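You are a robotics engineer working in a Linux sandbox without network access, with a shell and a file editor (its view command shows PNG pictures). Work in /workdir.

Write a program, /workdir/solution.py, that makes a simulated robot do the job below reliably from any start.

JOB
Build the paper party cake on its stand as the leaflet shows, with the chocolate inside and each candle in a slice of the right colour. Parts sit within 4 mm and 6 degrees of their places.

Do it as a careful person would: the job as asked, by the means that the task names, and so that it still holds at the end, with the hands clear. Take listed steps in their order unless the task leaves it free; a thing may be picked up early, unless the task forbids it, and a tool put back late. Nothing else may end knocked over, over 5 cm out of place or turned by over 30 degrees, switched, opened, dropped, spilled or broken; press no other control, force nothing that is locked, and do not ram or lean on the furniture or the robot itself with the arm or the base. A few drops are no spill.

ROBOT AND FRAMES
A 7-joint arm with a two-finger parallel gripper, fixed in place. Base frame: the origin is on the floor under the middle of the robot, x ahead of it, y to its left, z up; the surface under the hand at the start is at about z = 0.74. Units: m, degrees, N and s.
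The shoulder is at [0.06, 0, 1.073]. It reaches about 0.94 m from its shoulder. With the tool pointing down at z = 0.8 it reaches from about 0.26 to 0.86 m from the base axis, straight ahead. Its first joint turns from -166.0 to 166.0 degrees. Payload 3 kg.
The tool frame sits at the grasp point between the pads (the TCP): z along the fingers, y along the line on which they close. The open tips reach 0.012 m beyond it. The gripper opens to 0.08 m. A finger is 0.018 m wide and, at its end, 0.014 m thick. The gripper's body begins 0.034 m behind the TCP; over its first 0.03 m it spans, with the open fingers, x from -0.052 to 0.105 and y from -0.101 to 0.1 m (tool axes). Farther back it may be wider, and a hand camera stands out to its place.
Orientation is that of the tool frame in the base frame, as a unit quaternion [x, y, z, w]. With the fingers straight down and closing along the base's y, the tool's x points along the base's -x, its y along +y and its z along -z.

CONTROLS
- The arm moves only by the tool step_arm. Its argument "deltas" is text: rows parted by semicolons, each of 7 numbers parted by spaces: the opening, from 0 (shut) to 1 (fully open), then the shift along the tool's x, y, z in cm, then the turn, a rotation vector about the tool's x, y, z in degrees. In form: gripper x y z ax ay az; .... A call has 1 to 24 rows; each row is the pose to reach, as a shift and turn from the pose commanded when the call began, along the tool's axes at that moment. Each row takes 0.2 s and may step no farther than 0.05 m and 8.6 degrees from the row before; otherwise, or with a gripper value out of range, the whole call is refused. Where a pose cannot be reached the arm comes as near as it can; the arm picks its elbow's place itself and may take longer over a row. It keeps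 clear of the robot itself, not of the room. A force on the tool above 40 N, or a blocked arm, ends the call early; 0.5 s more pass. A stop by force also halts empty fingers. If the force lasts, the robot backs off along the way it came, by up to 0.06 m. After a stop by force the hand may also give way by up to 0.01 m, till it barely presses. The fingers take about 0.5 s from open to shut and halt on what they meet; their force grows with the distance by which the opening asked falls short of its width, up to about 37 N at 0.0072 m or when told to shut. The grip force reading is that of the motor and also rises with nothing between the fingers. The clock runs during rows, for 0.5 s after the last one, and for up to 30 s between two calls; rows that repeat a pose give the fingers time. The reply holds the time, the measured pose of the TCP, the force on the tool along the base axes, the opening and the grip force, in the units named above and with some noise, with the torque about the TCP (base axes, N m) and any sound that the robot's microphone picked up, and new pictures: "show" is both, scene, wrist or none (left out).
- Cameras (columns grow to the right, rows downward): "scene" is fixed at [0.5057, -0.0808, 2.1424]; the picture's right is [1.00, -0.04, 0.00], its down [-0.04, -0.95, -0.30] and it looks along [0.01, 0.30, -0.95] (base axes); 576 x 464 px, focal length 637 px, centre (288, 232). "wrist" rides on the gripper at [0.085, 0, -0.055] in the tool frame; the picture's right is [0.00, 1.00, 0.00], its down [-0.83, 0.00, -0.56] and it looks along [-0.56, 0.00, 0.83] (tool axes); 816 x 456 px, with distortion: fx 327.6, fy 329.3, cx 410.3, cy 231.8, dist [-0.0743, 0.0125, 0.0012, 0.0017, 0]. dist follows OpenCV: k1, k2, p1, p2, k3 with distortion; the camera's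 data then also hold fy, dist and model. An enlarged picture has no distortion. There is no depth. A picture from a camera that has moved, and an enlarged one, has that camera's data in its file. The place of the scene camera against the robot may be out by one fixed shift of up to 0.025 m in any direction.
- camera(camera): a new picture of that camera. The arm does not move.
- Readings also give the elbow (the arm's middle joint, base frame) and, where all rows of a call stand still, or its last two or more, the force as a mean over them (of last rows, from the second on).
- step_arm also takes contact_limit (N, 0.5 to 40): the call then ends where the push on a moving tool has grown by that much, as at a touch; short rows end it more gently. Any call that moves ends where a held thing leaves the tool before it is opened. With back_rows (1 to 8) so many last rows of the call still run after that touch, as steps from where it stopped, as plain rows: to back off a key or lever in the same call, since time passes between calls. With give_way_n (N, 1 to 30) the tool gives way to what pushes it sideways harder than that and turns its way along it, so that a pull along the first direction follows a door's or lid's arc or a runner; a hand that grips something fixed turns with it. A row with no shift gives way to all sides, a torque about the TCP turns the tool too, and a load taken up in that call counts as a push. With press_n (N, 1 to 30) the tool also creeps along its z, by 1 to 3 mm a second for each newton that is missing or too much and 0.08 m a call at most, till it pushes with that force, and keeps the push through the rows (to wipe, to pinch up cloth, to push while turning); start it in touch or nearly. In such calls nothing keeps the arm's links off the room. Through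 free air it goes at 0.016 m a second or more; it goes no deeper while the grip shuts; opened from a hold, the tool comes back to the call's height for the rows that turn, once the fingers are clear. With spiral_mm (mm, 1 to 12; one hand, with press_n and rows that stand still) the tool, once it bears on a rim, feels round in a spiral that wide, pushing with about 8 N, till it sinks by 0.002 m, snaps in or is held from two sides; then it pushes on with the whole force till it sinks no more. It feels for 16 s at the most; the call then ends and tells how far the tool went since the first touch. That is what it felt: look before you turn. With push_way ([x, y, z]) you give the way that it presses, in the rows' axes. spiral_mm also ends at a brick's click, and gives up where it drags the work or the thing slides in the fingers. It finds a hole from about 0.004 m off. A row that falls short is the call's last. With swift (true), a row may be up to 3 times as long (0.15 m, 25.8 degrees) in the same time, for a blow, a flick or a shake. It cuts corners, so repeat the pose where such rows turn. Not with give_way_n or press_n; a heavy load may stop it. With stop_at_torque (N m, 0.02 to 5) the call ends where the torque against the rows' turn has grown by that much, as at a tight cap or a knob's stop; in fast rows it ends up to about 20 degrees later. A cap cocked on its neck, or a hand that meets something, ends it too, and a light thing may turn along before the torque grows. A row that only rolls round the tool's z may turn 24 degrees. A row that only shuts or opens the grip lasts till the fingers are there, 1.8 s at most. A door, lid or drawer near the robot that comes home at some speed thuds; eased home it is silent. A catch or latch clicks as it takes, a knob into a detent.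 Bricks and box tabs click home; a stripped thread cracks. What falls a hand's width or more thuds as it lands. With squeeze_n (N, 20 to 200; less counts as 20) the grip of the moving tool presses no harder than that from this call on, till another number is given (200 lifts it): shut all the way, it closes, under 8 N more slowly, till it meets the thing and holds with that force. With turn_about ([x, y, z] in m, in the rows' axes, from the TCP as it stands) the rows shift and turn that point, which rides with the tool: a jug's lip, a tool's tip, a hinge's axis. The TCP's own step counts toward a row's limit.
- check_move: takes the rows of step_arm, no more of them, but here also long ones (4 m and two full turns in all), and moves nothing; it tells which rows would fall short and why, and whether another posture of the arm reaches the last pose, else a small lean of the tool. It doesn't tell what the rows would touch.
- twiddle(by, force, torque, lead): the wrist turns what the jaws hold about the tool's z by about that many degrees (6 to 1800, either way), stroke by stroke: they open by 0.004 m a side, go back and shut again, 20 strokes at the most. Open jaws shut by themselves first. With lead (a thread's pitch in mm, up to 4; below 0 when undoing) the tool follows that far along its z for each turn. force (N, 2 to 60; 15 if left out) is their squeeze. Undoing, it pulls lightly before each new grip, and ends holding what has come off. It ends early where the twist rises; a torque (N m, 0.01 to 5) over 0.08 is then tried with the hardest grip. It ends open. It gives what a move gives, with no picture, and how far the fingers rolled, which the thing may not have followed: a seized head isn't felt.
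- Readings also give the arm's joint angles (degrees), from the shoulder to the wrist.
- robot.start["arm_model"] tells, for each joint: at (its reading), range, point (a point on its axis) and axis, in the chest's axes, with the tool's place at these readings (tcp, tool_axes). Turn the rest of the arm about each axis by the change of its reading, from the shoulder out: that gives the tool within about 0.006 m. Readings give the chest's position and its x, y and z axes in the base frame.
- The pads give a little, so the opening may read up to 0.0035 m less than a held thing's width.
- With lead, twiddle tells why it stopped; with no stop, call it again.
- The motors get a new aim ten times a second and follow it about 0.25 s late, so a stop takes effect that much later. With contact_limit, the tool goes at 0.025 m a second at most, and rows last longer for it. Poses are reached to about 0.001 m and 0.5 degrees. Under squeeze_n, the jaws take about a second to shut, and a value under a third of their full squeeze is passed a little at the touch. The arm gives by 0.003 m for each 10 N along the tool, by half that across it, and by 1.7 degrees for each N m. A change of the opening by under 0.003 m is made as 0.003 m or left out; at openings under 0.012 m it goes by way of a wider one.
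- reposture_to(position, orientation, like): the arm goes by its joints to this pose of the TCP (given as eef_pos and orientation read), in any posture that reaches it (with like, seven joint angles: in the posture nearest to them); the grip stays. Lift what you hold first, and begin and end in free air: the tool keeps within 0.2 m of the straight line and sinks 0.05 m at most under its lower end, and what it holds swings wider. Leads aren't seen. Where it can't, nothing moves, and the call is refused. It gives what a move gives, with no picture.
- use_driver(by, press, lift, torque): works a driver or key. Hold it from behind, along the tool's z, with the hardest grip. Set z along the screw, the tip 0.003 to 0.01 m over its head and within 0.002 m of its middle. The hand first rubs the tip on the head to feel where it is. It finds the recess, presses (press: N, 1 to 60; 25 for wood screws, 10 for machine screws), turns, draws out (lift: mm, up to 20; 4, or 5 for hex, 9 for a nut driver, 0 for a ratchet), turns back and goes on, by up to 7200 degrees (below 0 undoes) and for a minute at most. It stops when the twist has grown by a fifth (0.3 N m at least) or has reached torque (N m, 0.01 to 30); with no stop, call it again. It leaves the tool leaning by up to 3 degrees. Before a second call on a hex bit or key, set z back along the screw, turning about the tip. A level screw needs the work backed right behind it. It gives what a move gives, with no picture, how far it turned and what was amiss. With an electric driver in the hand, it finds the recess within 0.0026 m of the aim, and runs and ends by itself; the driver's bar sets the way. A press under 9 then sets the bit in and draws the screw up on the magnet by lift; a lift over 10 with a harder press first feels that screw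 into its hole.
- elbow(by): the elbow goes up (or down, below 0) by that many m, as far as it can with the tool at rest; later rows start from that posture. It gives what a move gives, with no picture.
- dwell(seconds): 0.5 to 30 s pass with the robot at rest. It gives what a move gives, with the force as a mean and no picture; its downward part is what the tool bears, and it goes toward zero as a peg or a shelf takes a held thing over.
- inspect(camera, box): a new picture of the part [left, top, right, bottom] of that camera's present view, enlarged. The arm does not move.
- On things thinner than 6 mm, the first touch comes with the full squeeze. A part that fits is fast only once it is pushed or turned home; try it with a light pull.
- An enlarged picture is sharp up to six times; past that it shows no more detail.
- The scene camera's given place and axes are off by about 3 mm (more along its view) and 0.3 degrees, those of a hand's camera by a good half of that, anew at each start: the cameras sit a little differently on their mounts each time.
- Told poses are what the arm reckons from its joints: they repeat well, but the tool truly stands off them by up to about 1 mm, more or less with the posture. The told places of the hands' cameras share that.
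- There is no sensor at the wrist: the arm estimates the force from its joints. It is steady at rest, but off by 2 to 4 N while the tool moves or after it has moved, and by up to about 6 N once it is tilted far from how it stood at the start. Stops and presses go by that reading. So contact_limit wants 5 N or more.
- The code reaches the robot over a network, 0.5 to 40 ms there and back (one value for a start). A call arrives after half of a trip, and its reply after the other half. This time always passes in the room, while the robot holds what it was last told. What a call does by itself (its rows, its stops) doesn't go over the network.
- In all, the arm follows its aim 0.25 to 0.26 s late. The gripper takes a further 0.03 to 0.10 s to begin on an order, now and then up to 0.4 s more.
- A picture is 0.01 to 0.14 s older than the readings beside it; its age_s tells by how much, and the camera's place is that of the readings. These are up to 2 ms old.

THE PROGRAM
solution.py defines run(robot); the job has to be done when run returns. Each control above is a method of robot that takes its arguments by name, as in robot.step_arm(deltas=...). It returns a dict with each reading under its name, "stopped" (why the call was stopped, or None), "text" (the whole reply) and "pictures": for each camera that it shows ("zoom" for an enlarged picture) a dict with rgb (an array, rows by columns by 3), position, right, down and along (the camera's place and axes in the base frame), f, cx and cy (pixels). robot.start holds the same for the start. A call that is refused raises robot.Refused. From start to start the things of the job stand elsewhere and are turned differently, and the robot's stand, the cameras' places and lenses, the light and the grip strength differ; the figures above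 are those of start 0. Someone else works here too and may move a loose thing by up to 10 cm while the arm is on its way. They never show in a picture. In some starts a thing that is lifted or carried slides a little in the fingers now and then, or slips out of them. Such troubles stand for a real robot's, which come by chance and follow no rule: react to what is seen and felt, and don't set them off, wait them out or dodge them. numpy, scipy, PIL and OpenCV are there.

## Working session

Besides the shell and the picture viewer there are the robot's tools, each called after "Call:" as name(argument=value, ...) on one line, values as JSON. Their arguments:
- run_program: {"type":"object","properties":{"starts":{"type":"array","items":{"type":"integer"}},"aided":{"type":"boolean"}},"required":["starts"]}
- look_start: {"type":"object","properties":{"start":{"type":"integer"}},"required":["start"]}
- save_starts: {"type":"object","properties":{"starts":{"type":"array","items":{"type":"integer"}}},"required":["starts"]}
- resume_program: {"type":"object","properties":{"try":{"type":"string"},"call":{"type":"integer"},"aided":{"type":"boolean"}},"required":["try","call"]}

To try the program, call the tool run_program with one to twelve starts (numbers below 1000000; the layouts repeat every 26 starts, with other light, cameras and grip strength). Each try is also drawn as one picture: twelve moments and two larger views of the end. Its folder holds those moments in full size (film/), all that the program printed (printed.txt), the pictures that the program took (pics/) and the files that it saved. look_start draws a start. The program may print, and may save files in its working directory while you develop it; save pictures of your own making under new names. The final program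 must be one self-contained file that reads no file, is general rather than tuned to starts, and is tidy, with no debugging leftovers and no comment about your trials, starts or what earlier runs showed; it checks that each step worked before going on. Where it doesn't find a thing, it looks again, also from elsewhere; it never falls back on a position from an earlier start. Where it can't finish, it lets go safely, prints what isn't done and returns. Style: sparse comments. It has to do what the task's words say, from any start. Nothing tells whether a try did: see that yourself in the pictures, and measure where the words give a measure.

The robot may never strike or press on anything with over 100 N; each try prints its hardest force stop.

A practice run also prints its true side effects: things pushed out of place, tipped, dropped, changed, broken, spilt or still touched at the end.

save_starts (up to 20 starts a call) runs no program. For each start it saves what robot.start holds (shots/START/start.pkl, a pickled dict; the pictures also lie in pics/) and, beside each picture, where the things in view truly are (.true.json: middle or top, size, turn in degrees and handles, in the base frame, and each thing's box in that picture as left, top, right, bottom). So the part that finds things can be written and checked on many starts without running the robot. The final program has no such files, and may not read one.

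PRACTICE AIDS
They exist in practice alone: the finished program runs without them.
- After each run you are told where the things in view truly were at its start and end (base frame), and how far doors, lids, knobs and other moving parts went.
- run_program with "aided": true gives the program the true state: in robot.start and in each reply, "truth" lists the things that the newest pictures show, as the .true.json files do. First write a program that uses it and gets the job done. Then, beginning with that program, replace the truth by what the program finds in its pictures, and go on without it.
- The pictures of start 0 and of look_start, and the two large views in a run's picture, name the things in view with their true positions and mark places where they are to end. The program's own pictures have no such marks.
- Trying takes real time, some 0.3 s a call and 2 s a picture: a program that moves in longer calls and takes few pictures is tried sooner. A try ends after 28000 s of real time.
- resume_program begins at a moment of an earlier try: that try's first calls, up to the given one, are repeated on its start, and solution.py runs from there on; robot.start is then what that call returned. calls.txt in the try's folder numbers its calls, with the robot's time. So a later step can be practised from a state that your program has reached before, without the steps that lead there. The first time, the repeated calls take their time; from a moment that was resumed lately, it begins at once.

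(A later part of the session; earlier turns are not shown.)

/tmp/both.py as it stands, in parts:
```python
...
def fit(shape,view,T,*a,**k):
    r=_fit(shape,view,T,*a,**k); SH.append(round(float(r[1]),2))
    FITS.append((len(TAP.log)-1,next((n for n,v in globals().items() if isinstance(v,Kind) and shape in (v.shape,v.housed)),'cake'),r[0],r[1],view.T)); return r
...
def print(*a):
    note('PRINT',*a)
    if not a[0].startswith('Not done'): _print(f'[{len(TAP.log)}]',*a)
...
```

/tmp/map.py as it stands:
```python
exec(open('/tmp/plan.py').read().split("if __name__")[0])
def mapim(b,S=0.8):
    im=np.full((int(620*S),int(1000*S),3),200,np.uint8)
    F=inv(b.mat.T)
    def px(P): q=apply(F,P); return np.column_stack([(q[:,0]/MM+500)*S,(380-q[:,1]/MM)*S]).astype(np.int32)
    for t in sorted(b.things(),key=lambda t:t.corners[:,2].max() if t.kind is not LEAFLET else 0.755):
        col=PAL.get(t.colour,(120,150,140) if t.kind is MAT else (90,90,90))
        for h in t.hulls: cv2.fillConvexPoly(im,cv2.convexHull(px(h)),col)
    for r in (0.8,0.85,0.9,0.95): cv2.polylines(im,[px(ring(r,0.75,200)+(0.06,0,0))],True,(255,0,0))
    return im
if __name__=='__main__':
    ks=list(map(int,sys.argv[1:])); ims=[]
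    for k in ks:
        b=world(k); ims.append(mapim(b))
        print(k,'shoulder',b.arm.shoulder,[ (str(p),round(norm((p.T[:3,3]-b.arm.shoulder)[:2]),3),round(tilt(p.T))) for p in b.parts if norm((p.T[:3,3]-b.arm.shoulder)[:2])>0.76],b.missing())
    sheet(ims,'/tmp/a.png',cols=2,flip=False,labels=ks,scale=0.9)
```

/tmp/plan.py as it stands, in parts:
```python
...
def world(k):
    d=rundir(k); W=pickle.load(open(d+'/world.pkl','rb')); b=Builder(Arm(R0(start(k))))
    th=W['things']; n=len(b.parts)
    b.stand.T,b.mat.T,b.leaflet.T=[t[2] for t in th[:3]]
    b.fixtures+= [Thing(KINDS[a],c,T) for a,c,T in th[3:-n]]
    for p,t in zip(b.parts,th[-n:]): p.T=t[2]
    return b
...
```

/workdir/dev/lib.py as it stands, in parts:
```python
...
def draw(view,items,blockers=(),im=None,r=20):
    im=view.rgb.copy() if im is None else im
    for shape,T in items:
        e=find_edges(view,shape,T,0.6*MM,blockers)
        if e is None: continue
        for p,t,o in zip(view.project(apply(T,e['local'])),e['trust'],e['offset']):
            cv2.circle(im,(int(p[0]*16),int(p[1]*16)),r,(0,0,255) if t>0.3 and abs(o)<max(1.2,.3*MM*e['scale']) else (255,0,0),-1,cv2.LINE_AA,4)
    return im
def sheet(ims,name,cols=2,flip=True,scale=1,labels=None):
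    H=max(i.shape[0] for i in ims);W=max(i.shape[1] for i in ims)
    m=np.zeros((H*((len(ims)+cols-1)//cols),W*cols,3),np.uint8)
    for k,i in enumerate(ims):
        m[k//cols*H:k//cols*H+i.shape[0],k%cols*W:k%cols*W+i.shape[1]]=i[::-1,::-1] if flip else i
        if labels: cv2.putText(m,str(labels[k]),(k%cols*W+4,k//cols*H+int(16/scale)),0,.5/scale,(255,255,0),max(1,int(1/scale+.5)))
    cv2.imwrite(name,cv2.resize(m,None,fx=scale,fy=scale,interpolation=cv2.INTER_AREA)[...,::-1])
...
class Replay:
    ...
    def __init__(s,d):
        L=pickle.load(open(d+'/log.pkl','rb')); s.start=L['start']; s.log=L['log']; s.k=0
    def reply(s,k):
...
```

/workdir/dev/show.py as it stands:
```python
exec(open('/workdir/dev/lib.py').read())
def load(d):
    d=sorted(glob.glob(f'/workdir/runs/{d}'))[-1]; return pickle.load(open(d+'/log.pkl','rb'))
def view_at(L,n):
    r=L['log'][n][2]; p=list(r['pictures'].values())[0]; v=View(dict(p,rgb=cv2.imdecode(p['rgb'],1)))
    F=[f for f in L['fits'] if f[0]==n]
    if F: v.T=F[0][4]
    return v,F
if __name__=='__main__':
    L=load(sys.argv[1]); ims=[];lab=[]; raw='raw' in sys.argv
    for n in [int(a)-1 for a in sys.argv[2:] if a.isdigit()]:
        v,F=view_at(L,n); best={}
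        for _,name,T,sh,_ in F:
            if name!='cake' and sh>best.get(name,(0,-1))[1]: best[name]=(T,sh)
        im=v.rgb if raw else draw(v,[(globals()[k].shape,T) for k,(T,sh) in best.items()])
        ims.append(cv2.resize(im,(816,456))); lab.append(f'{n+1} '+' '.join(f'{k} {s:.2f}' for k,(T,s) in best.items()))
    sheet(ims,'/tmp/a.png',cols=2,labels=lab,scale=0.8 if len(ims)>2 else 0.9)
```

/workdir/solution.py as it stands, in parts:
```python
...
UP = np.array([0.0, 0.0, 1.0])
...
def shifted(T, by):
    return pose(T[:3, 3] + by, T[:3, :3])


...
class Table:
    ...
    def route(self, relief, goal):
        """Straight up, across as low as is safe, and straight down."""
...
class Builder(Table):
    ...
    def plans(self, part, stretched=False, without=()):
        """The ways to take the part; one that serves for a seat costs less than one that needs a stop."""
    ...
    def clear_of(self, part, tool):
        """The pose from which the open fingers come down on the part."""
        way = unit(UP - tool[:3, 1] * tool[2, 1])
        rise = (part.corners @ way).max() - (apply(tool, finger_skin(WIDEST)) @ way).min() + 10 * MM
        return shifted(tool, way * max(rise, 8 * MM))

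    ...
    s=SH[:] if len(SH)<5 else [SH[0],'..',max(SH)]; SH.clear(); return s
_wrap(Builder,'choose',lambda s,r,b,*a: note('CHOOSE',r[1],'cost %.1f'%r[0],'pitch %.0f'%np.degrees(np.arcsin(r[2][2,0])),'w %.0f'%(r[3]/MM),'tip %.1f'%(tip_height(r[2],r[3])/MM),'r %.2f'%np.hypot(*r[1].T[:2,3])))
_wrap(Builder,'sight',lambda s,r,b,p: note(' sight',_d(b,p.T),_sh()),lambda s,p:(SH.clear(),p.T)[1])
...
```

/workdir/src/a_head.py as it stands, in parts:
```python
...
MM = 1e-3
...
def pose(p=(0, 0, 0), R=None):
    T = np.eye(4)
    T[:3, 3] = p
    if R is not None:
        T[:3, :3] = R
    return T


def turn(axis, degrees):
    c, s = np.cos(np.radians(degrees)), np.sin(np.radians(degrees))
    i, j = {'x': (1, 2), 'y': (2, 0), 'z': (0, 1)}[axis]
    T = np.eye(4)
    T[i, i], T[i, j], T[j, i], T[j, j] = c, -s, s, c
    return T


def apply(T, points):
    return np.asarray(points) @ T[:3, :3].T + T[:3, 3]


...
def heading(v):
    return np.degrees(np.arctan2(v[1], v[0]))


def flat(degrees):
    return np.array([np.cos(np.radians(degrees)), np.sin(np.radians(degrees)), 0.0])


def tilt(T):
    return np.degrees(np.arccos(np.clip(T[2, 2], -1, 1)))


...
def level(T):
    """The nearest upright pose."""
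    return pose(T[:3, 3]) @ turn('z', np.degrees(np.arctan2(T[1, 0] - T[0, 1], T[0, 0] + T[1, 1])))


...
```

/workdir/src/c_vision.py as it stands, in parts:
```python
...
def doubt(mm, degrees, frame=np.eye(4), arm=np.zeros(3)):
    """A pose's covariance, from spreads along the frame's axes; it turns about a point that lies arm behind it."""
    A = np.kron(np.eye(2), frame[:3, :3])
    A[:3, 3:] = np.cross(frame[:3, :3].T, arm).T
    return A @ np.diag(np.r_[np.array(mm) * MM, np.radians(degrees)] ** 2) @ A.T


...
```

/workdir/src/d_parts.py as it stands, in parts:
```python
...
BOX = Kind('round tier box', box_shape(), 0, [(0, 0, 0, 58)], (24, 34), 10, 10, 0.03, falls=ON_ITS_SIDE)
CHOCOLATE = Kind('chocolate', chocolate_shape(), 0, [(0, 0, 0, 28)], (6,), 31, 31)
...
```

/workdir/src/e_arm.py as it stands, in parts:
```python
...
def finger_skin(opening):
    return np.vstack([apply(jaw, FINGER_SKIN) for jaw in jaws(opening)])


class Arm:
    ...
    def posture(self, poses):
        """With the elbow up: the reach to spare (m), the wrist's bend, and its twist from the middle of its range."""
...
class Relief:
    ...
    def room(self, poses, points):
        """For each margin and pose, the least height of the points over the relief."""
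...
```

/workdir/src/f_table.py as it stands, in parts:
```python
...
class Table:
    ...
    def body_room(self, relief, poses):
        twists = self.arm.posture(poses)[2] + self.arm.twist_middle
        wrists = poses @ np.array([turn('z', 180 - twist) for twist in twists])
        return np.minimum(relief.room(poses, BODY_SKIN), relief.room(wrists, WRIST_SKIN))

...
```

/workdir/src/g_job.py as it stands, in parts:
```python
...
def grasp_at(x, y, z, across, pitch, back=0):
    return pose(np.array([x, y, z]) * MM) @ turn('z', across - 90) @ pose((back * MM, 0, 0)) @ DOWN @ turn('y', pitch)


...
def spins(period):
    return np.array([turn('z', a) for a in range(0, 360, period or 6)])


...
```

Call:
run_program(starts=[2,3,6,7])

```text
start 2: the program ran to its end; ended at 554 s after 415 calls; force stops 0; side effects: none; picture: runs/031_start2/film.png
truly, at the start (base frame, m): cake slice box middle [0.011, 0.718, 0.759], turned -150.0 degrees; paper candle middle [0.425, 0.605, 0.782], turned 0.0 degrees; cake slice box middle [0.04, 0.524, 0.768], turned 0.0 degrees; paper candle middle [0.47, 0.605, 0.782], turned 0.0 degrees; cake slice box middle [-0.059, 0.407, 0.768], turned -31.0 degrees; paper candle middle [0.47, 0.55, 0.782], turned 0.0 degrees; cake slice box middle [0.13, 0.524, 0.768], turned 0.0 degrees; paper candle middle [0.515, 0.605, 0.782], turned 0.0 degrees; cake slice box middle [0.062, 0.411, 0.768], turned -71.0 degrees; paper candle middle [0.425, 0.55, 0.782], turned 0.0 degrees; cake slice box middle [0.04, 0.609, 0.768], turned 0.0 degrees; paper candle middle [0.515, 0.55, 0.782], turned 0.0 degrees; round tier box middle [0.424, 0.396, 0.771], turned 117.0 degrees; foil-wrapped chocolate middle [0.614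, 0.621, 0.758], turned -174.0 degrees; round tier lid middle [0.681, 0.454, 0.758], turned 20.0 degrees; small top tier middle [0.602, 0.377, 0.761], turned 142.0 degrees
truly, at the end (base frame, m): cake slice box middle [0.324, 0.576, 0.804], turned 120.0 degrees; paper candle middle [0.425, 0.605, 0.782], turned 0.0 degrees; cake slice box middle [0.28, 0.601, 0.804], turned 180.0 degrees; paper candle middle [0.47, 0.605, 0.782], turned 0.0 degrees; cake slice box middle [0.236, 0.575, 0.804], turned -120.0 degrees; paper candle middle [0.47, 0.55, 0.782], turned 0.0 degrees; cake slice box middle [0.324, 0.525, 0.804], turned 60.0 degrees; paper candle middle [0.515, 0.605, 0.782], turned 0.0 degrees; cake slice box middle [0.281, 0.5, 0.804], turned 0.0 degrees; paper candle middle [0.425, 0.55, 0.782], turned 0.0 degrees; cake slice box middle [0.236, 0.525, 0.804], turned -60.0 degrees; paper candle middle [0.515, 0.55, 0.782], turned 0.0 degrees; round tier box middle [0.355, 0.468, 0.779], turned 142.0 degrees; foil-wrapped chocolate middle [0.614, 0.621, 0.758], turned -174.0 degrees; round tier lid middle [0.681, 0.454, 0.758], turned 20.0 degrees; small top tier middle [0.602, 0.377, 0.761], turned 142.0 degrees
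[58] DROP pink slice [-197.  140.   60.]
[59] Trying again: the part slipped out of the fingers.
[217] DROP teal round tier box [ 72. -77.  85.]
[218] Trying again: the part slipped out of the fingers.
[263] Trying again: the teal round tier box was not found.
[309] Trying again: the teal round tier box was not found.
[330] Trying again: the teal round tier box is not where it was.
[366] Trying again: the teal round tier box was not found.
[380] Trying again: the teal round tier box is not where it was.
[415] Trying again: the teal round tier box was not found.
[415] Stopped: the teal round tier box was not found.
calls 415 cpu 51 clock 553.4

start 3: the program ran to its end; ended at 793 s after 589 calls; force stops 0; side effects: none; picture: runs/031_start3/film.png
truly, at the start (base frame, m): cake slice box middle [0.416, 0.586, 0.768], turned -45.0 degrees; paper candle middle [0.622, 0.375, 0.782], turned -45.0 degrees; cake slice box middle [0.26, 0.448, 0.768], turned 152.0 degrees; paper candle middle [0.654, 0.343, 0.782], turned -45.0 degrees; cake slice box middle [0.216, 0.739, 0.766], turned -29.0 degrees; paper candle middle [0.615, 0.304, 0.782], turned -45.0 degrees; cake slice box middle [0.322, 0.332, 0.768], turned 41.0 degrees; paper candle middle [0.686, 0.311, 0.782], turned -45.0 degrees; cake slice box middle [0.188, 0.541, 0.768], turned -147.0 degrees; paper candle middle [0.583, 0.336, 0.782], turned -45.0 degrees; cake slice box middle [0.255, 0.623, 0.768], turned -153.0 degrees; paper candle middle [0.647, 0.272, 0.782], turned -45.0 degrees; round tier box middle [0.673, 0.43, 0.767], turned 61.0 degrees; foil-wrapped chocolate middle [0.742, 0.255, 0.758], turned -45.0 degrees; round tier lid middle [0.578, 0.098, 0.761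], turned -61.0 degrees; small top tier middle [0.596, 0.21, 0.761], turned -51.0 degrees
truly, at the end (base frame, m): cake slice box middle [0.468, 0.488, 0.804], turned -165.0 degrees; paper candle middle [0.622, 0.375, 0.782], turned -45.0 degrees; cake slice box middle [0.432, 0.452, 0.804], turned -105.0 degrees; paper candle middle [0.654, 0.343, 0.782], turned -45.0 degrees; cake slice box middle [0.53, 0.426, 0.804], turned 75.0 degrees; paper candle middle [0.615, 0.304, 0.782], turned -45.0 degrees; cake slice box middle [0.494, 0.39, 0.804], turned 15.0 degrees; paper candle middle [0.685, 0.311, 0.782], turned -49.0 degrees; cake slice box middle [0.445, 0.403, 0.804], turned -45.0 degrees; paper candle middle [0.583, 0.336, 0.782], turned -45.0 degrees; cake slice box middle [0.517, 0.474, 0.804], turned 135.0 degrees; paper candle middle [0.647, 0.272, 0.782], turned -45.0 degrees; round tier box middle [0.481, 0.439, 0.835], turned 138.0 degrees; foil-wrapped chocolate middle [0.666, 0.289, 0.76], turned -65.0 degrees; round tier lid middle [0.578, 0.098, 0.761], turned -61.0 degrees; small top tier middle [0.596, 0.21, 0.761], turned -51.0 degrees
[56] DROP pink slice [-117.   45.   64.]
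[57] Trying again: the part slipped out of the fingers.
[209] DROP teal round tier box [142. 123.  79.]
[210] Trying again: the part slipped out of the fingers.
[253] DROP gold chocolate [237.  43.  92.]
[254] Trying again: the part slipped out of the fingers.
[309] Trying again: the gold chocolate was not found.
[366] Trying again: the gold chocolate was not found.
[421] Trying again: the gold chocolate was not found.
[476] Trying again: the gold chocolate was not found.
[531] Trying again: the gold chocolate was not found.
[589] Trying again: the gold chocolate was not found.
[589] Stopped: the gold chocolate was not found.
calls 589 cpu 120 clock 789.3

start 6: the program ran to its end; ended at 331 s after 251 calls; force stops 0; side effects: none; picture: runs/031_start6/film.png
truly, at the start (base frame, m): cake slice box middle [0.491, 0.58, 0.759], turned -35.0 degrees; paper candle middle [0.728, 0.198, 0.782], turned -45.0 degrees; cake slice box middle [0.399, 0.413, 0.768], turned -45.0 degrees; paper candle middle [0.76, 0.166, 0.782], turned -45.0 degrees; cake slice box middle [0.294, 0.435, 0.768], turned 129.0 degrees; paper candle middle [0.721, 0.127, 0.782], turned -45.0 degrees; cake slice box middle [0.524, 0.055, 0.768], turned 160.0 degrees; paper candle middle [0.792, 0.134, 0.782], turned -45.0 degrees; cake slice box middle [0.362, 0.238, 0.768], turned -23.0 degrees; paper candle middle [0.689, 0.159, 0.782], turned -45.0 degrees; cake slice box middle [0.43, 0.497, 0.768], turned 67.0 degrees; paper candle middle [0.753, 0.095, 0.782], turned -45.0 degrees; round tier box middle [0.669, 0.091, 0.771], turned -144.0 degrees; foil-wrapped chocolate middle [0.911, 0.058, 0.758], turned -8.0 degrees; round tier lid middle [0.654, -0.011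, 0.761], turned 63.0 degrees; small top tier middle [0.834, -0.018, 0.761], turned 152.0 degrees
truly, at the end (base frame, m): cake slice box middle [0.574, 0.311, 0.804], turned -165.0 degrees; paper candle middle [0.728, 0.198, 0.782], turned -45.0 degrees; cake slice box middle [0.538, 0.275, 0.804], turned -105.0 degrees; paper candle middle [0.76, 0.166, 0.782], turned -45.0 degrees; cake slice box middle [0.636, 0.248, 0.804], turned 74.0 degrees; paper candle middle [0.721, 0.127, 0.782], turned -45.0 degrees; cake slice box middle [0.624, 0.298, 0.804], turned 135.0 degrees; paper candle middle [0.792, 0.134, 0.782], turned -45.0 degrees; cake slice box middle [0.551, 0.226, 0.804], turned -45.0 degrees; paper candle middle [0.689, 0.159, 0.782], turned -45.0 degrees; cake slice box middle [0.6, 0.212, 0.804], turned 15.0 degrees; round tier box middle [0.587, 0.262, 0.835], turned -41.0 degrees; foil-wrapped chocolate middle [0.911, 0.058, 0.758], turned -8.0 degrees; round tier lid middle [0.654, -0.011, 0.761], turned 63.0 degrees; small top tier middle [0.834, -0.018, 0.761], turned 152.0 degrees; star topper middle [0.803, 0.032, 0.783], turned -45.0 degrees
[54] DROP pink slice [-164.   87.   71.]
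[55] Trying again: the part slipped out of the fingers.
[213] DROP teal round tier box [128. -45.  84.]
[214] Trying again: the part slipped out of the fingers.
[251] Trying again: no way to take the gold chocolate.
[251] Trying again: no way to take the gold chocolate.
[251] Trying again: no way to take the gold chocolate.
[251] Trying again: no way to take the gold chocolate.
[251] Trying again: no way to take the gold chocolate.
[251] Trying again: no way to take the gold chocolate.
[251] Trying again: no way to take the gold chocolate.
[251] Stopped: no way to take the gold chocolate.
calls 251 cpu 36 clock 331.0

start 7: the program ran to its end; ended at 300 s after 228 calls; force stops 0; side effects: none; picture: runs/031_start7/film.png
truly, at the start (base frame, m): cake slice box middle [0.487, 0.445, 0.768], turned -45.0 degrees; paper candle middle [0.693, 0.233, 0.782], turned -45.0 degrees; cake slice box middle [0.268, 0.437, 0.768], turned 84.0 degrees; paper candle middle [0.725, 0.202, 0.782], turned -45.0 degrees; cake slice box middle [0.333, 0.524, 0.768], turned 175.0 degrees; paper candle middle [0.686, 0.163, 0.782], turned -45.0 degrees; cake slice box middle [0.427, 0.384, 0.768], turned -45.0 degrees; paper candle middle [0.757, 0.17, 0.782], turned -45.0 degrees; cake slice box middle [0.238, 0.34, 0.768], turned 135.0 degrees; paper candle middle [0.654, 0.194, 0.782], turned -45.0 degrees; cake slice box middle [0.524, 0.589, 0.759], turned -11.0 degrees; paper candle middle [0.718, 0.131, 0.782], turned -45.0 degrees; round tier box middle [0.384, 0.248, 0.771], turned 56.0 degrees; foil-wrapped chocolate middle [0.826, 0.119, 0.758], turned -164.0 degrees; round tier lid middle [0.733, -0.006, 0.761], turned -129.0 degrees;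 small top tier middle [0.645, -0.059, 0.761], turned -78.0 degrees
truly, at the end (base frame, m): cake slice box middle [0.516, 0.262, 0.804], turned -45.0 degrees; paper candle middle [0.693, 0.233, 0.782], turned -45.0 degrees; cake slice box middle [0.565, 0.248, 0.804], turned 15.0 degrees; paper candle middle [0.725, 0.202, 0.782], turned -45.0 degrees; cake slice box middle [0.538, 0.346, 0.804], turned -165.0 degrees; paper candle middle [0.686, 0.163, 0.782], turned -45.0 degrees; cake slice box middle [0.502, 0.31, 0.804], turned -105.0 degrees; paper candle middle [0.757, 0.17, 0.782], turned -45.0 degrees; cake slice box middle [0.6, 0.284, 0.804], turned 75.0 degrees; paper candle middle [0.654, 0.194, 0.782], turned -45.0 degrees; cake slice box middle [0.587, 0.333, 0.804], turned 135.0 degrees; paper candle middle [0.718, 0.131, 0.782], turned -45.0 degrees; round tier box middle [0.443, 0.215, 0.778], turned 115.0 degrees; foil-wrapped chocolate middle [0.826, 0.119, 0.758], turned -164.0 degrees; round tier lid middle [0.733, -0.006, 0.761], turned -129.0 degrees; small top tier middle [0.645, -0.059, 0.761], turned -78.0 degrees
[53] DROP pink slice [-317.    9.   52.]
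[54] Trying again: the part slipped out of the fingers.
[194] Trying again: the teal round tier box is not where it was.
[214] DROP teal round tier box [  -5. -106.   85.]
[215] Trying again: the part slipped out of the fingers.
[228] Trying again: no clear way.
[228] Trying again: no clear way.
[228] Trying again: no clear way.
[228] Trying again: no clear way.
[228] Trying again: no clear way.
[228] Stopped: no clear way.
calls 228 cpu 27 clock 299.6
```

```bash
cd /workdir && export OMP_NUM_THREADS=1 && for k in 2 3 6 7; do echo == $k; grep -h "FOUND\|PRINT\|CHOOSE.*\(box\|choc\)" runs/031_start$k/notes.txt | cut -c1-110 | uniq | head -14; done; cat > /tmp/fl.py <<'EOF'
exec(open('/workdir/dev/show.py').read().split("if __name__")[0])
L=load(sys.argv[1]); mat=pickle.load(open('/workdir/runs/'+sys.argv[1]+'/world.pkl','rb'))['things'][1][2]; best={}
for n,name,T,sh,_ in L['fits']:
    if int(sys.argv[3])<=n+1<=int(sys.argv[4]) and name==sys.argv[2] and sh>best.get(n,(0,-1))[1]: best[n]=(T,sh)
print(*['%d:%.2f%s/%.0f'%(n+1,sh,(apply(inv(mat),T[:3,3])/MM).round().astype(int),tilt(T)) for n,(T,sh) in best.items()])
EOF
python3 /tmp/fl.py 031_start2 BOX 218 340; python3 /tmp/fl.py 031_start3 CHOCOLATE 254 310;
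```

```text
== 2
[58] PRINT DROP pink slice [-197.  140.   60.]
[59] PRINT Trying again: the part slipped out of the fingers.
[68] FOUND pink slice [-198.  141.   -4.] tilt 10
[198] CHOOSE teal round tier box cost 0.4 pitch 10 w 58 tip 24.0 r 0.58
[217] PRINT DROP teal round tier box [ 72. -77.  85.]
[218] PRINT Trying again: the part slipped out of the fingers.
[263] PRINT Trying again: the teal round tier box was not found.
[309] PRINT Trying again: the teal round tier box was not found.
[326] FOUND teal round tier box [-222. -196.   29.] tilt 89
[326] CHOOSE teal round tier box cost 11.7 pitch -30 w 58 tip 24.0 r 0.36
[330] PRINT Trying again: the teal round tier box is not where it was.
[366] PRINT Trying again: the teal round tier box was not found.
[377] FOUND teal round tier box [-221. -195.   29.] tilt 89
[377] CHOOSE teal round tier box cost 11.7 pitch -30 w 58 tip 24.0 r 0.36
== 3
[56] PRINT DROP pink slice [-117.   45.   64.]
[57] PRINT Trying again: the part slipped out of the fingers.
[66] FOUND pink slice [-117.   44.    1.] tilt 0
[196] CHOOSE teal round tier box cost 1.5 pitch -10 w 58 tip 24.0 r 0.79
[209] PRINT DROP teal round tier box [142. 123.  79.]
[210] PRINT Trying again: the part slipped out of the fingers.
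[221] FOUND teal round tier box [143. 124.  -3.] tilt 17
[221] CHOOSE teal round tier box cost 3.1 pitch -10 w 58 tip 34.0 r 0.79
[241] CHOOSE gold chocolate cost 0.6 pitch 10 w 28 tip 6.0 r 0.79
[253] PRINT DROP gold chocolate [237.  43.  92.]
[254] PRINT Trying again: the part slipped out of the fingers.
[309] PRINT Trying again: the gold chocolate was not found.
[366] PRINT Trying again: the gold chocolate was not found.
[421] PRINT Trying again: the gold chocolate was not found.
== 6
[54] PRINT DROP pink slice [-164.   87.   71.]
[55] PRINT Trying again: the part slipped out of the fingers.
[64] FOUND pink slice [-165.   86.    1.] tilt 0
[197] CHOOSE teal round tier box cost 0.5 pitch 0 w 58 tip 24.0 r 0.68
[213] PRINT DROP teal round tier box [128. -45.  84.]
[214] PRINT Trying again: the part slipped out of the fingers.
[223] FOUND teal round tier box [127. -44.  -0.] tilt 1
[223] CHOOSE teal round tier box cost 2.1 pitch 10 w 58 tip 34.0 r 0.66
[251] PRINT Trying again: no way to take the gold chocolate.
[251] PRINT Stopped: no way to take the gold chocolate.
[251] PRINT Not done: the gold chocolate is not in its place.
[251] PRINT Not done: the white lid is not in its place.
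[251] PRINT Not done: the pink top tier is not in its place.
[251] PRINT Not done: the gold star is not in its place.
== 7
[53] PRINT DROP pink slice [-317.    9.   52.]
[54] PRINT Trying again: the part slipped out of the fingers.
[63] FOUND pink slice [-317.    9.    1.] tilt 0
[191] CHOOSE teal round tier box cost 1.1 pitch 20 w 58 tip 24.0 r 0.46
[194] PRINT Trying again: the teal round tier box is not where it was.
[197] FOUND teal round tier box [  -5. -151.    0.] tilt 0
[197] CHOOSE teal round tier box cost 2.5 pitch 10 w 58 tip 24.0 r 0.48
[214] PRINT DROP teal round tier box [  -5. -106.   85.]
[215] PRINT Trying again: the part slipped out of the fingers.
[228] FOUND teal round tier box [ -12. -114.   29.] tilt 90
[228] CHOOSE teal round tier box cost 11.7 pitch -30 w 58 tip 24.0 r 0.51
[228] PRINT Trying again: no clear way.
[228] CHOOSE teal round tier box cost 11.7 pitch -30 w 58 tip 24.0 r 0.51
[228] PRINT Trying again: no clear way.
220:0.10[ 0 -1 63]/2 222:0.09[ 0  0 64]/1 224:0.12[ 1 -1 63]/3 227:0.37[ 56 -73  29]/92 228:0.27[-294  -27   29]/90 231:0.40[ 53 -77  29]/90 232:0.30[-283  -91   29]/90 233:0.28[-316   20   29]/90 241:0.28[ 80 -88   0]/1 244:0.31[ 79 -88   1]/1 250:0.37[102 -88  29]/90 254:0.40[ 54 -65  29]/91 257:0.34[ 51 -65  29]/89 263:0.33[ 70 -62  30]/92 264:0.00[ 0  0 64]/0 266:0.10[ 1  1 63]/1 268:0.13[ 2 -1 63]/3 271:0.37[ 56 -73  29]/92 272:0.27[-294  -27   29]/90 273:0.39[-250  -83   29]/91 276:0.40[ 53 -77  29]/90 277:0.50[-201 -109   29]/92 278:0.30[-284  -91   29]/90 279:0.28[-316   19   29]/90 287:0.29[ 80 -87   0]/1 290:0.31[ 83 -65  29]/90 293:0.28[102 -83  29]/90 300:0.41[ 54 -65  29]/91 303:0.34[ 51 -65  29]/90 306:0.34[ 70 -62  30]/92 310:0.09[ 0 -1 64]/0 312:0.08[ 2  0 63]/2 315:0.13[ 1 -1 63]/3 318:0.36[ 56 -73  28]/92 319:0.27[-294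  -27   29]/90 320:0.40[-250  -83   29]/91 323:0.39[ 55 -73  29]/91 324:0.28[-283  -91   29]/90 325:0.28[-316   19   29]/90 326:0.65[-222 -196   29]/89 330:0.50[-216 -195   31]/89 337:0.40[ 53 -77  29]/90 338:0.29[-283  -91   29]/90 339:0.50[-201 -109   29]/92 340:0.28[-316   19   29]/90
257:0.06[ 0  0 77]/0 260:0.06[ 1  1 77]/1 264:0.53[239  28   0]/1 267:0.55[241  29   0]/1 268:0.53[241  29   0]/1 271:0.55[237  29   0]/0 272:0.55[237  29  -1]/0 276:0.13[-499 -311   -9]/0 277:0.23[-463 -227   -6]/15 280:0.52[238  28   0]/1 281:0.25[  -6 -342   -9]/0 282:0.27[   5 -260   -9]/1 285:0.25[   1 -340   -9]/0 286:0.66[239  27   0]/0 289:0.65[234  28   0]/0 290:0.31[ 178 -274   -9]/1 294:0.28[-130 -310   -9]/0 295:0.20[-193 -273   -9]/1 296:0.29[-130 -310   -9]/1 297:0.36[-165 -263   -6]/17 305:0.54[239  27   0]/1 309:0.23[-373  -64   -3]/25
```

```bash
cd /workdir && export OMP_NUM_THREADS=1 && python3 dev/show.py 031_start2 226 227 326 330 && cp /tmp/a.png /tmp/b.png && python3 dev/show.py 031_start3 263 264 286 305 && python3 /tmp/map.py 6 && cp /tmp/a.png /tmp/c.png && python3 dev/show.py 031_start3 263 264 286 305
```

```text
6 shoulder [0.06  0.    1.073] [('gold chocolate', np.float64(0.86), 4), ('pink top tier', np.float64(0.775), 0)] []
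```

View /tmp/b.png

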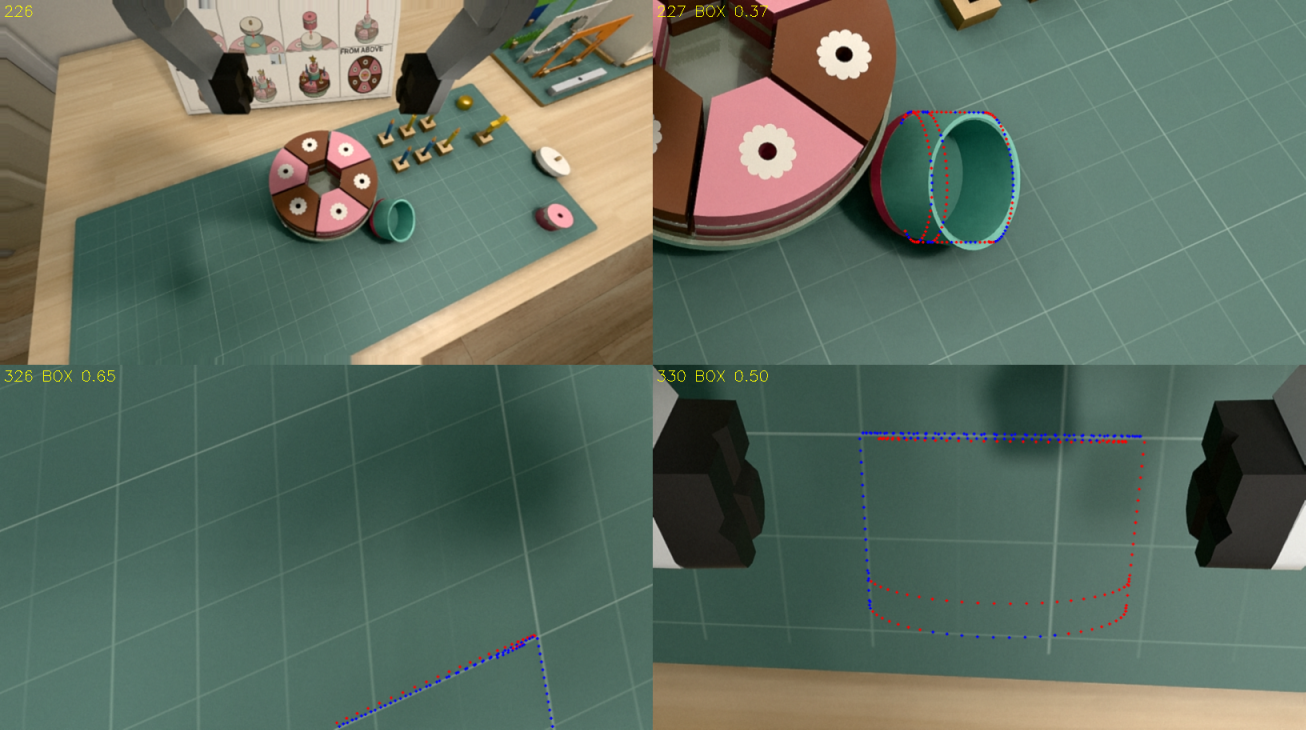

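View /tmp/a.png

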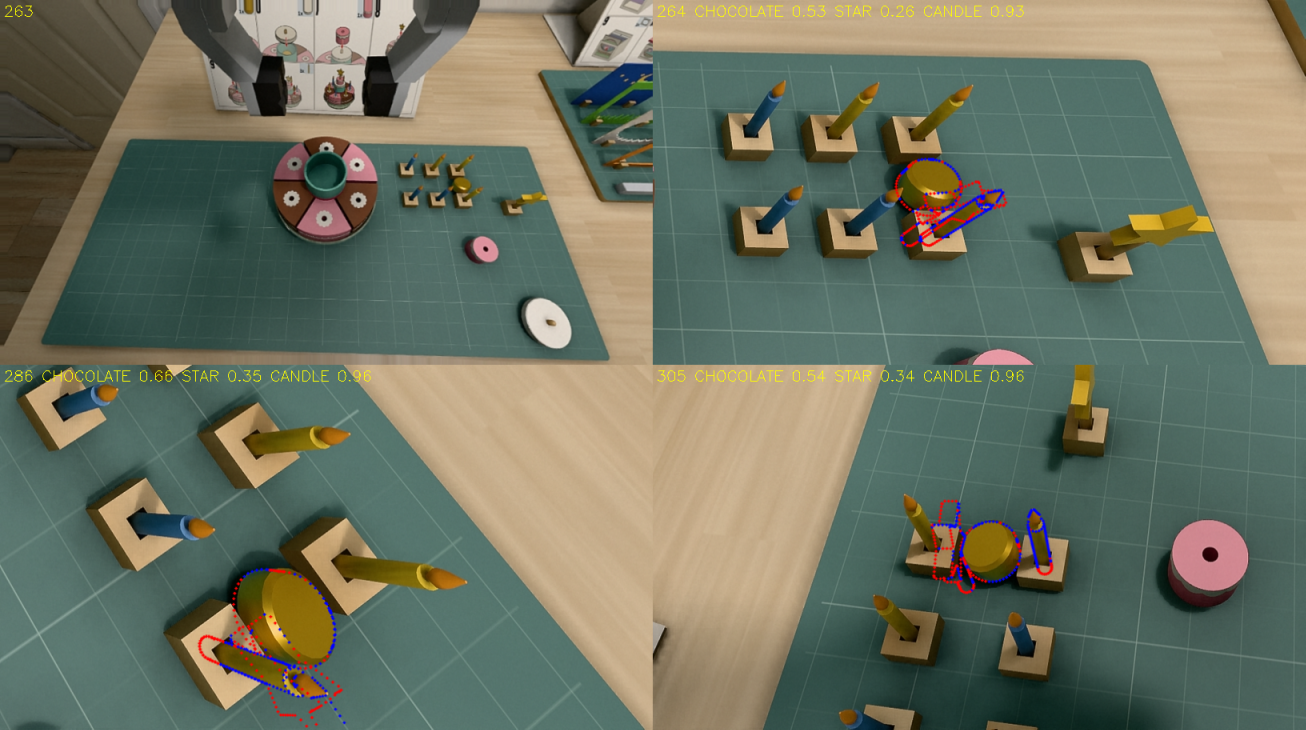

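View /tmp/c.png

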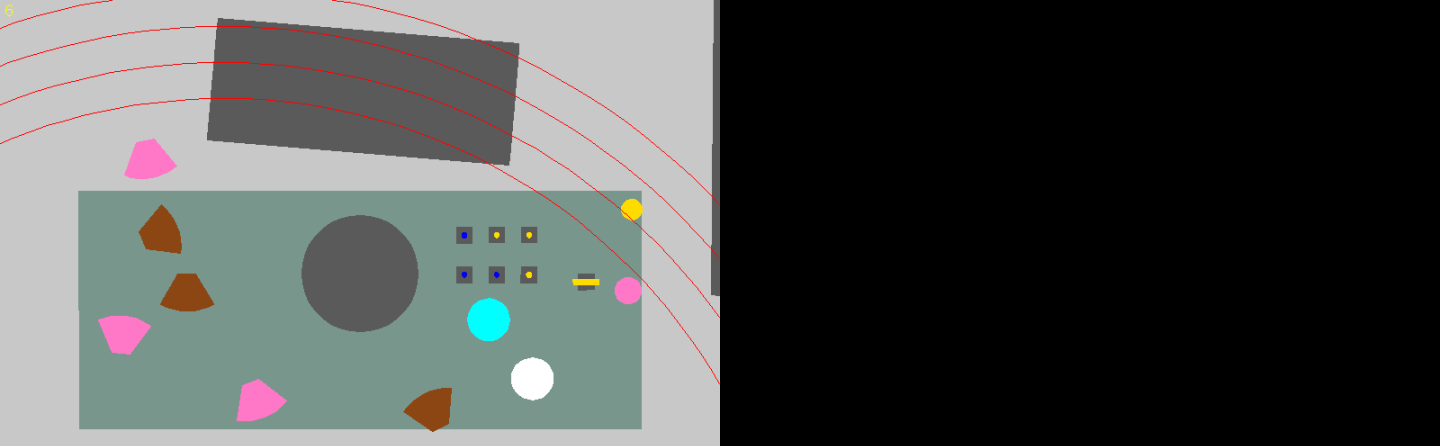

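```bash
cd /workdir && export OMP_NUM_THREADS=1 && grep -l "slipped\|lost\|not seen in" runs/0[012]*/printed.txt runs/030*/printed.txt | while read f; do echo $f $(grep "slipped\|lost\|not seen in" $f | head -3); done; python3 /tmp/plan.py 6; cat > /tmp/t6.py <<'EOF'
exec(open('/tmp/plan.py').read().split("if __name__")[0])
b=world(6); part=[p for p in b.parts if p.kind is CHOCOLATE][0]; print(apply(inv(b.mat.T),part.T[:3,3])/MM, inv(b.mat.T[:3,:3])@part.T[:3,2])
relief=b.relief(part,*[p for p in b.parts if p.kind.housed])
for T in (part.T,level(part.T)):
  for pitch in (20,30,40,50):
    g=grasp_at(0,0,6+np.abs(flat(pitch)[:2])@(12,9),0,pitch); P=T@spins(0)@g
    sp,be,tw=b.arm.posture(P); k=np.argsort(-sp)[:9:2]
    print(pitch,'spare',(sp[k]/MM).round(),'tips',(relief.room(P[k],finger_skin(.038))[0]/MM).round(),'body',(b.body_room(relief,P[k])[1]/MM).round())
EOF
python3 /tmp/t6.py
```

```text
runs/017_start3/printed.txt [423] Trying again: the yellow candle is not seen in the fingers.
runs/025_start21/printed.txt [110] Trying again: the pink slice is not seen in the fingers.
6 chNONE ca7/2p-30 ca10/9p10 ca8/4p-30 8s
[377.669  88.45   -5.897] [-0.008  0.061  0.998]
20 spare [ -8.  -9. -10. -12. -14.] tips [-1. -1. -2. -2. -2.] body [37. 36. 36. 35. 23.]
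30 spare [13. 12. 10.  8.  5.] tips [-1. -2. -2. -2. -2.] body [26. 25. 25. 23. 18.]
40 spare [25. 23. 20. 17. 14.] tips [-1. -1. -1. -1. -2.] body [15. 15. 15. 16. 12.]
50 spare [12. 12.  9.  6.  3.] tips [-1. -2. -2. -2. -0.] body [  4.   0.   1.  -1. -91.]
20 spare [-2. -2. -3. -5. -7.] tips [0. 0. 0. 0. 0.] body [35. 35. 35. 34. 17.]
30 spare [17. 17. 15. 13. 10.] tips [0. 0. 0. 0. 0.] body [24. 24. 16. 17. 12.]
40 spare [28. 23. 19. 18. 16.] tips [0. 0. 0. 0. 0.] body [-13.  12.  12.  10.   6.]
50 spare [12. 11.  9.  5.  3.] tips [0. 0. 0. 0. 0.] body [-1. -1. -1. -1.  0.]
```

```bash
cd /workdir && export OMP_NUM_THREADS=1 && cat > dev/replay.py <<'EOF'
"""replay(run) runs that try's own program on its recorded replies and returns (namespace, builder)"""
import sys,pickle,os,cv2,numpy as np,glob
def replay(run,upto=None):
    d=sorted(glob.glob('/workdir/runs/'+run))[-1]; os.makedirs('/tmp/rp',exist_ok=True); os.chdir('/tmp/rp')
    G={'__name__':'sol'}; exec(compile(open(d+'/solution.py').read(),'sol','exec'),G); L=pickle.load(open(d+'/log.pkl','rb'))
    class Ended(BaseException): pass
    class R:
        class Refused(Exception): pass
        start=L['start']; k=0
        def __getattr__(s,name):
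            def f(**kw):
                if s.k>=(upto or len(L['log'])) or L['log'][s.k][0]!=name: raise Ended
                r=dict(L['log'][s.k][2]); s.k+=1
                if r.get('pictures'): r['pictures']={c:dict(p,rgb=cv2.imdecode(p['rgb'],1)) for c,p in r['pictures'].items()}
                return r
            return f
    B=G['Builder']; made=[]; init=B.__init__
    def new(s,a): init(s,a); made.append(s)
    B.__init__=new; G['_print']=lambda *a:None; r=R()
    try: G['run'](r)
    except Ended: pass
    print('replayed',r.k); return G,made[0]
EOF
cat > /tmp/t7.py <<'EOF'
exec(open('/workdir/dev/replay.py').read())
G,b=replay('031_start7'); globals().update({k:v for k,v in G.items() if k not in ('print','run')})
np.set_printoptions(precision=2,suppress=True,linewidth=200)
part=b.due[0]
for c,p,g,w in sorted(list(b.plans(part))+list(b.plans(part,True)),key=lambda p:p[0])[:8]:
    T=b.clear_of(p,p.T@g); print('%.1f'%c,'lean %.0f'%(180-tilt(T)),'pitch %.0f'%np.degrees(np.arcsin(g[2,0])),'route',b.route(b.relief(),T) is not None,[np.round(x,2) for x in b.arm.posture(np.array([shifted(T,UP*h) for h in (0,.05,.1,.2)]))])
EOF
python3 /tmp/t7.py
```

```text
replayed 228
5.7 lean 60 pitch -30 route False [array([0.43, 0.43, 0.43, 0.4 ]), array([49.53, 40.08, 30.14, 12.87]), array([43.51, 42.03, 40.45, 52.95])]
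7.2 lean 60 pitch -30 route False [array([0.44, 0.44, 0.44, 0.41]), array([50.34, 40.53, 30.25, 13.25]), array([43.57, 42.01, 40.36, 55.69])]
8.8 lean 40 pitch 50 route False [array([0.36, 0.36, 0.36, 0.36]), array([18.24, 10.36,  8.19, 11.7 ]), array([-139.33, -139.48, -106.12,  166.63])]
9.1 lean 32 pitch 60 route True [array([0.35, 0.35, 0.35, 0.46]), array([11.07,  8.39, 10.15, 14.82]), array([ -95.74, -100.54,  -88.16,   19.26])]
9.9 lean 38 pitch 60 route True [array([0.38, 0.39, 0.41, 0.44]), array([23.87, 20.51, 18.67, 24.  ]), array([-69.86, -58.18, -41.03,   1.66])]
10.2 lean 40 pitch 50 route False [array([0.37, 0.37, 0.37, 0.38]), array([18.93, 10.82,  8.51, 11.47]), array([-139.24, -139.6 , -105.93,  159.51])]
11.7 lean 60 pitch -30 route False [array([0.43, 0.43, 0.43, 0.4 ]), array([49.53, 40.08, 30.14, 12.87]), array([43.5 , 42.03, 40.45, 52.94])]
11.7 lean 60 pitch -30 route False [array([0.43, 0.43, 0.43, 0.4 ]), array([49.53, 40.08, 30.14, 12.87]), array([43.5 , 42.03, 40.45, 52.94])]
```

```bash
cd /workdir && export OMP_NUM_THREADS=1 && cat > /tmp/t2.py <<'EOF'
exec(open('/workdir/dev/show.py').read().split("if __name__")[0])
L=load('031_start2'); mat=pickle.load(open('/workdir/runs/031_start2/world.pkl','rb'))['things'][1][2]; ims=[];lab=[]
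for n in (227,254):
    v,F=view_at(L,n-1); res=[]
    for yaw in range(0,360,10):
      for lean in (90,80,100):
        R=turn('z',yaw)@turn('x',lean); T=pose(np.array([0.355,0.468,0.779])-R[:3,2]*0.022,R[:3,:3])
        T2,s=fit(BOX.shape,v,T,doubt((3,3,3),(6,6,6))); res.append((s,yaw,lean,T2))
    res.sort(key=lambda r:-r[0])
    for s,yaw,lean,T in res[:3]: print(n,'%.2f'%s,yaw,lean,(apply(inv(mat),T[:3,3])/MM).round(),'tilt %.0f'%tilt(T),'axis %.0f'%heading(T[:2,2]))
    ims.append(draw(v,[(BOX.shape,res[0][3])])); lab.append('%.2f'%res[0][0])
sheet(ims,'/tmp/a.png',labels=lab,scale=0.9)
EOF
python3 /tmp/t2.py
```

```text
227 0.43 60 100 [ 56. -70.  33.] tilt 97 axis -31
227 0.41 70 100 [ 55. -74.  34.] tilt 104 axis -19
227 0.39 70 90 [ 55. -73.  29.] tilt 94 axis -21
254 0.47 50 80 [ 59. -68.  23.] tilt 75 axis -40
254 0.44 40 80 [ 58. -68.  24.] tilt 76 axis -41
254 0.31 50 90 [ 59. -68.  28.] tilt 92 axis -38
```

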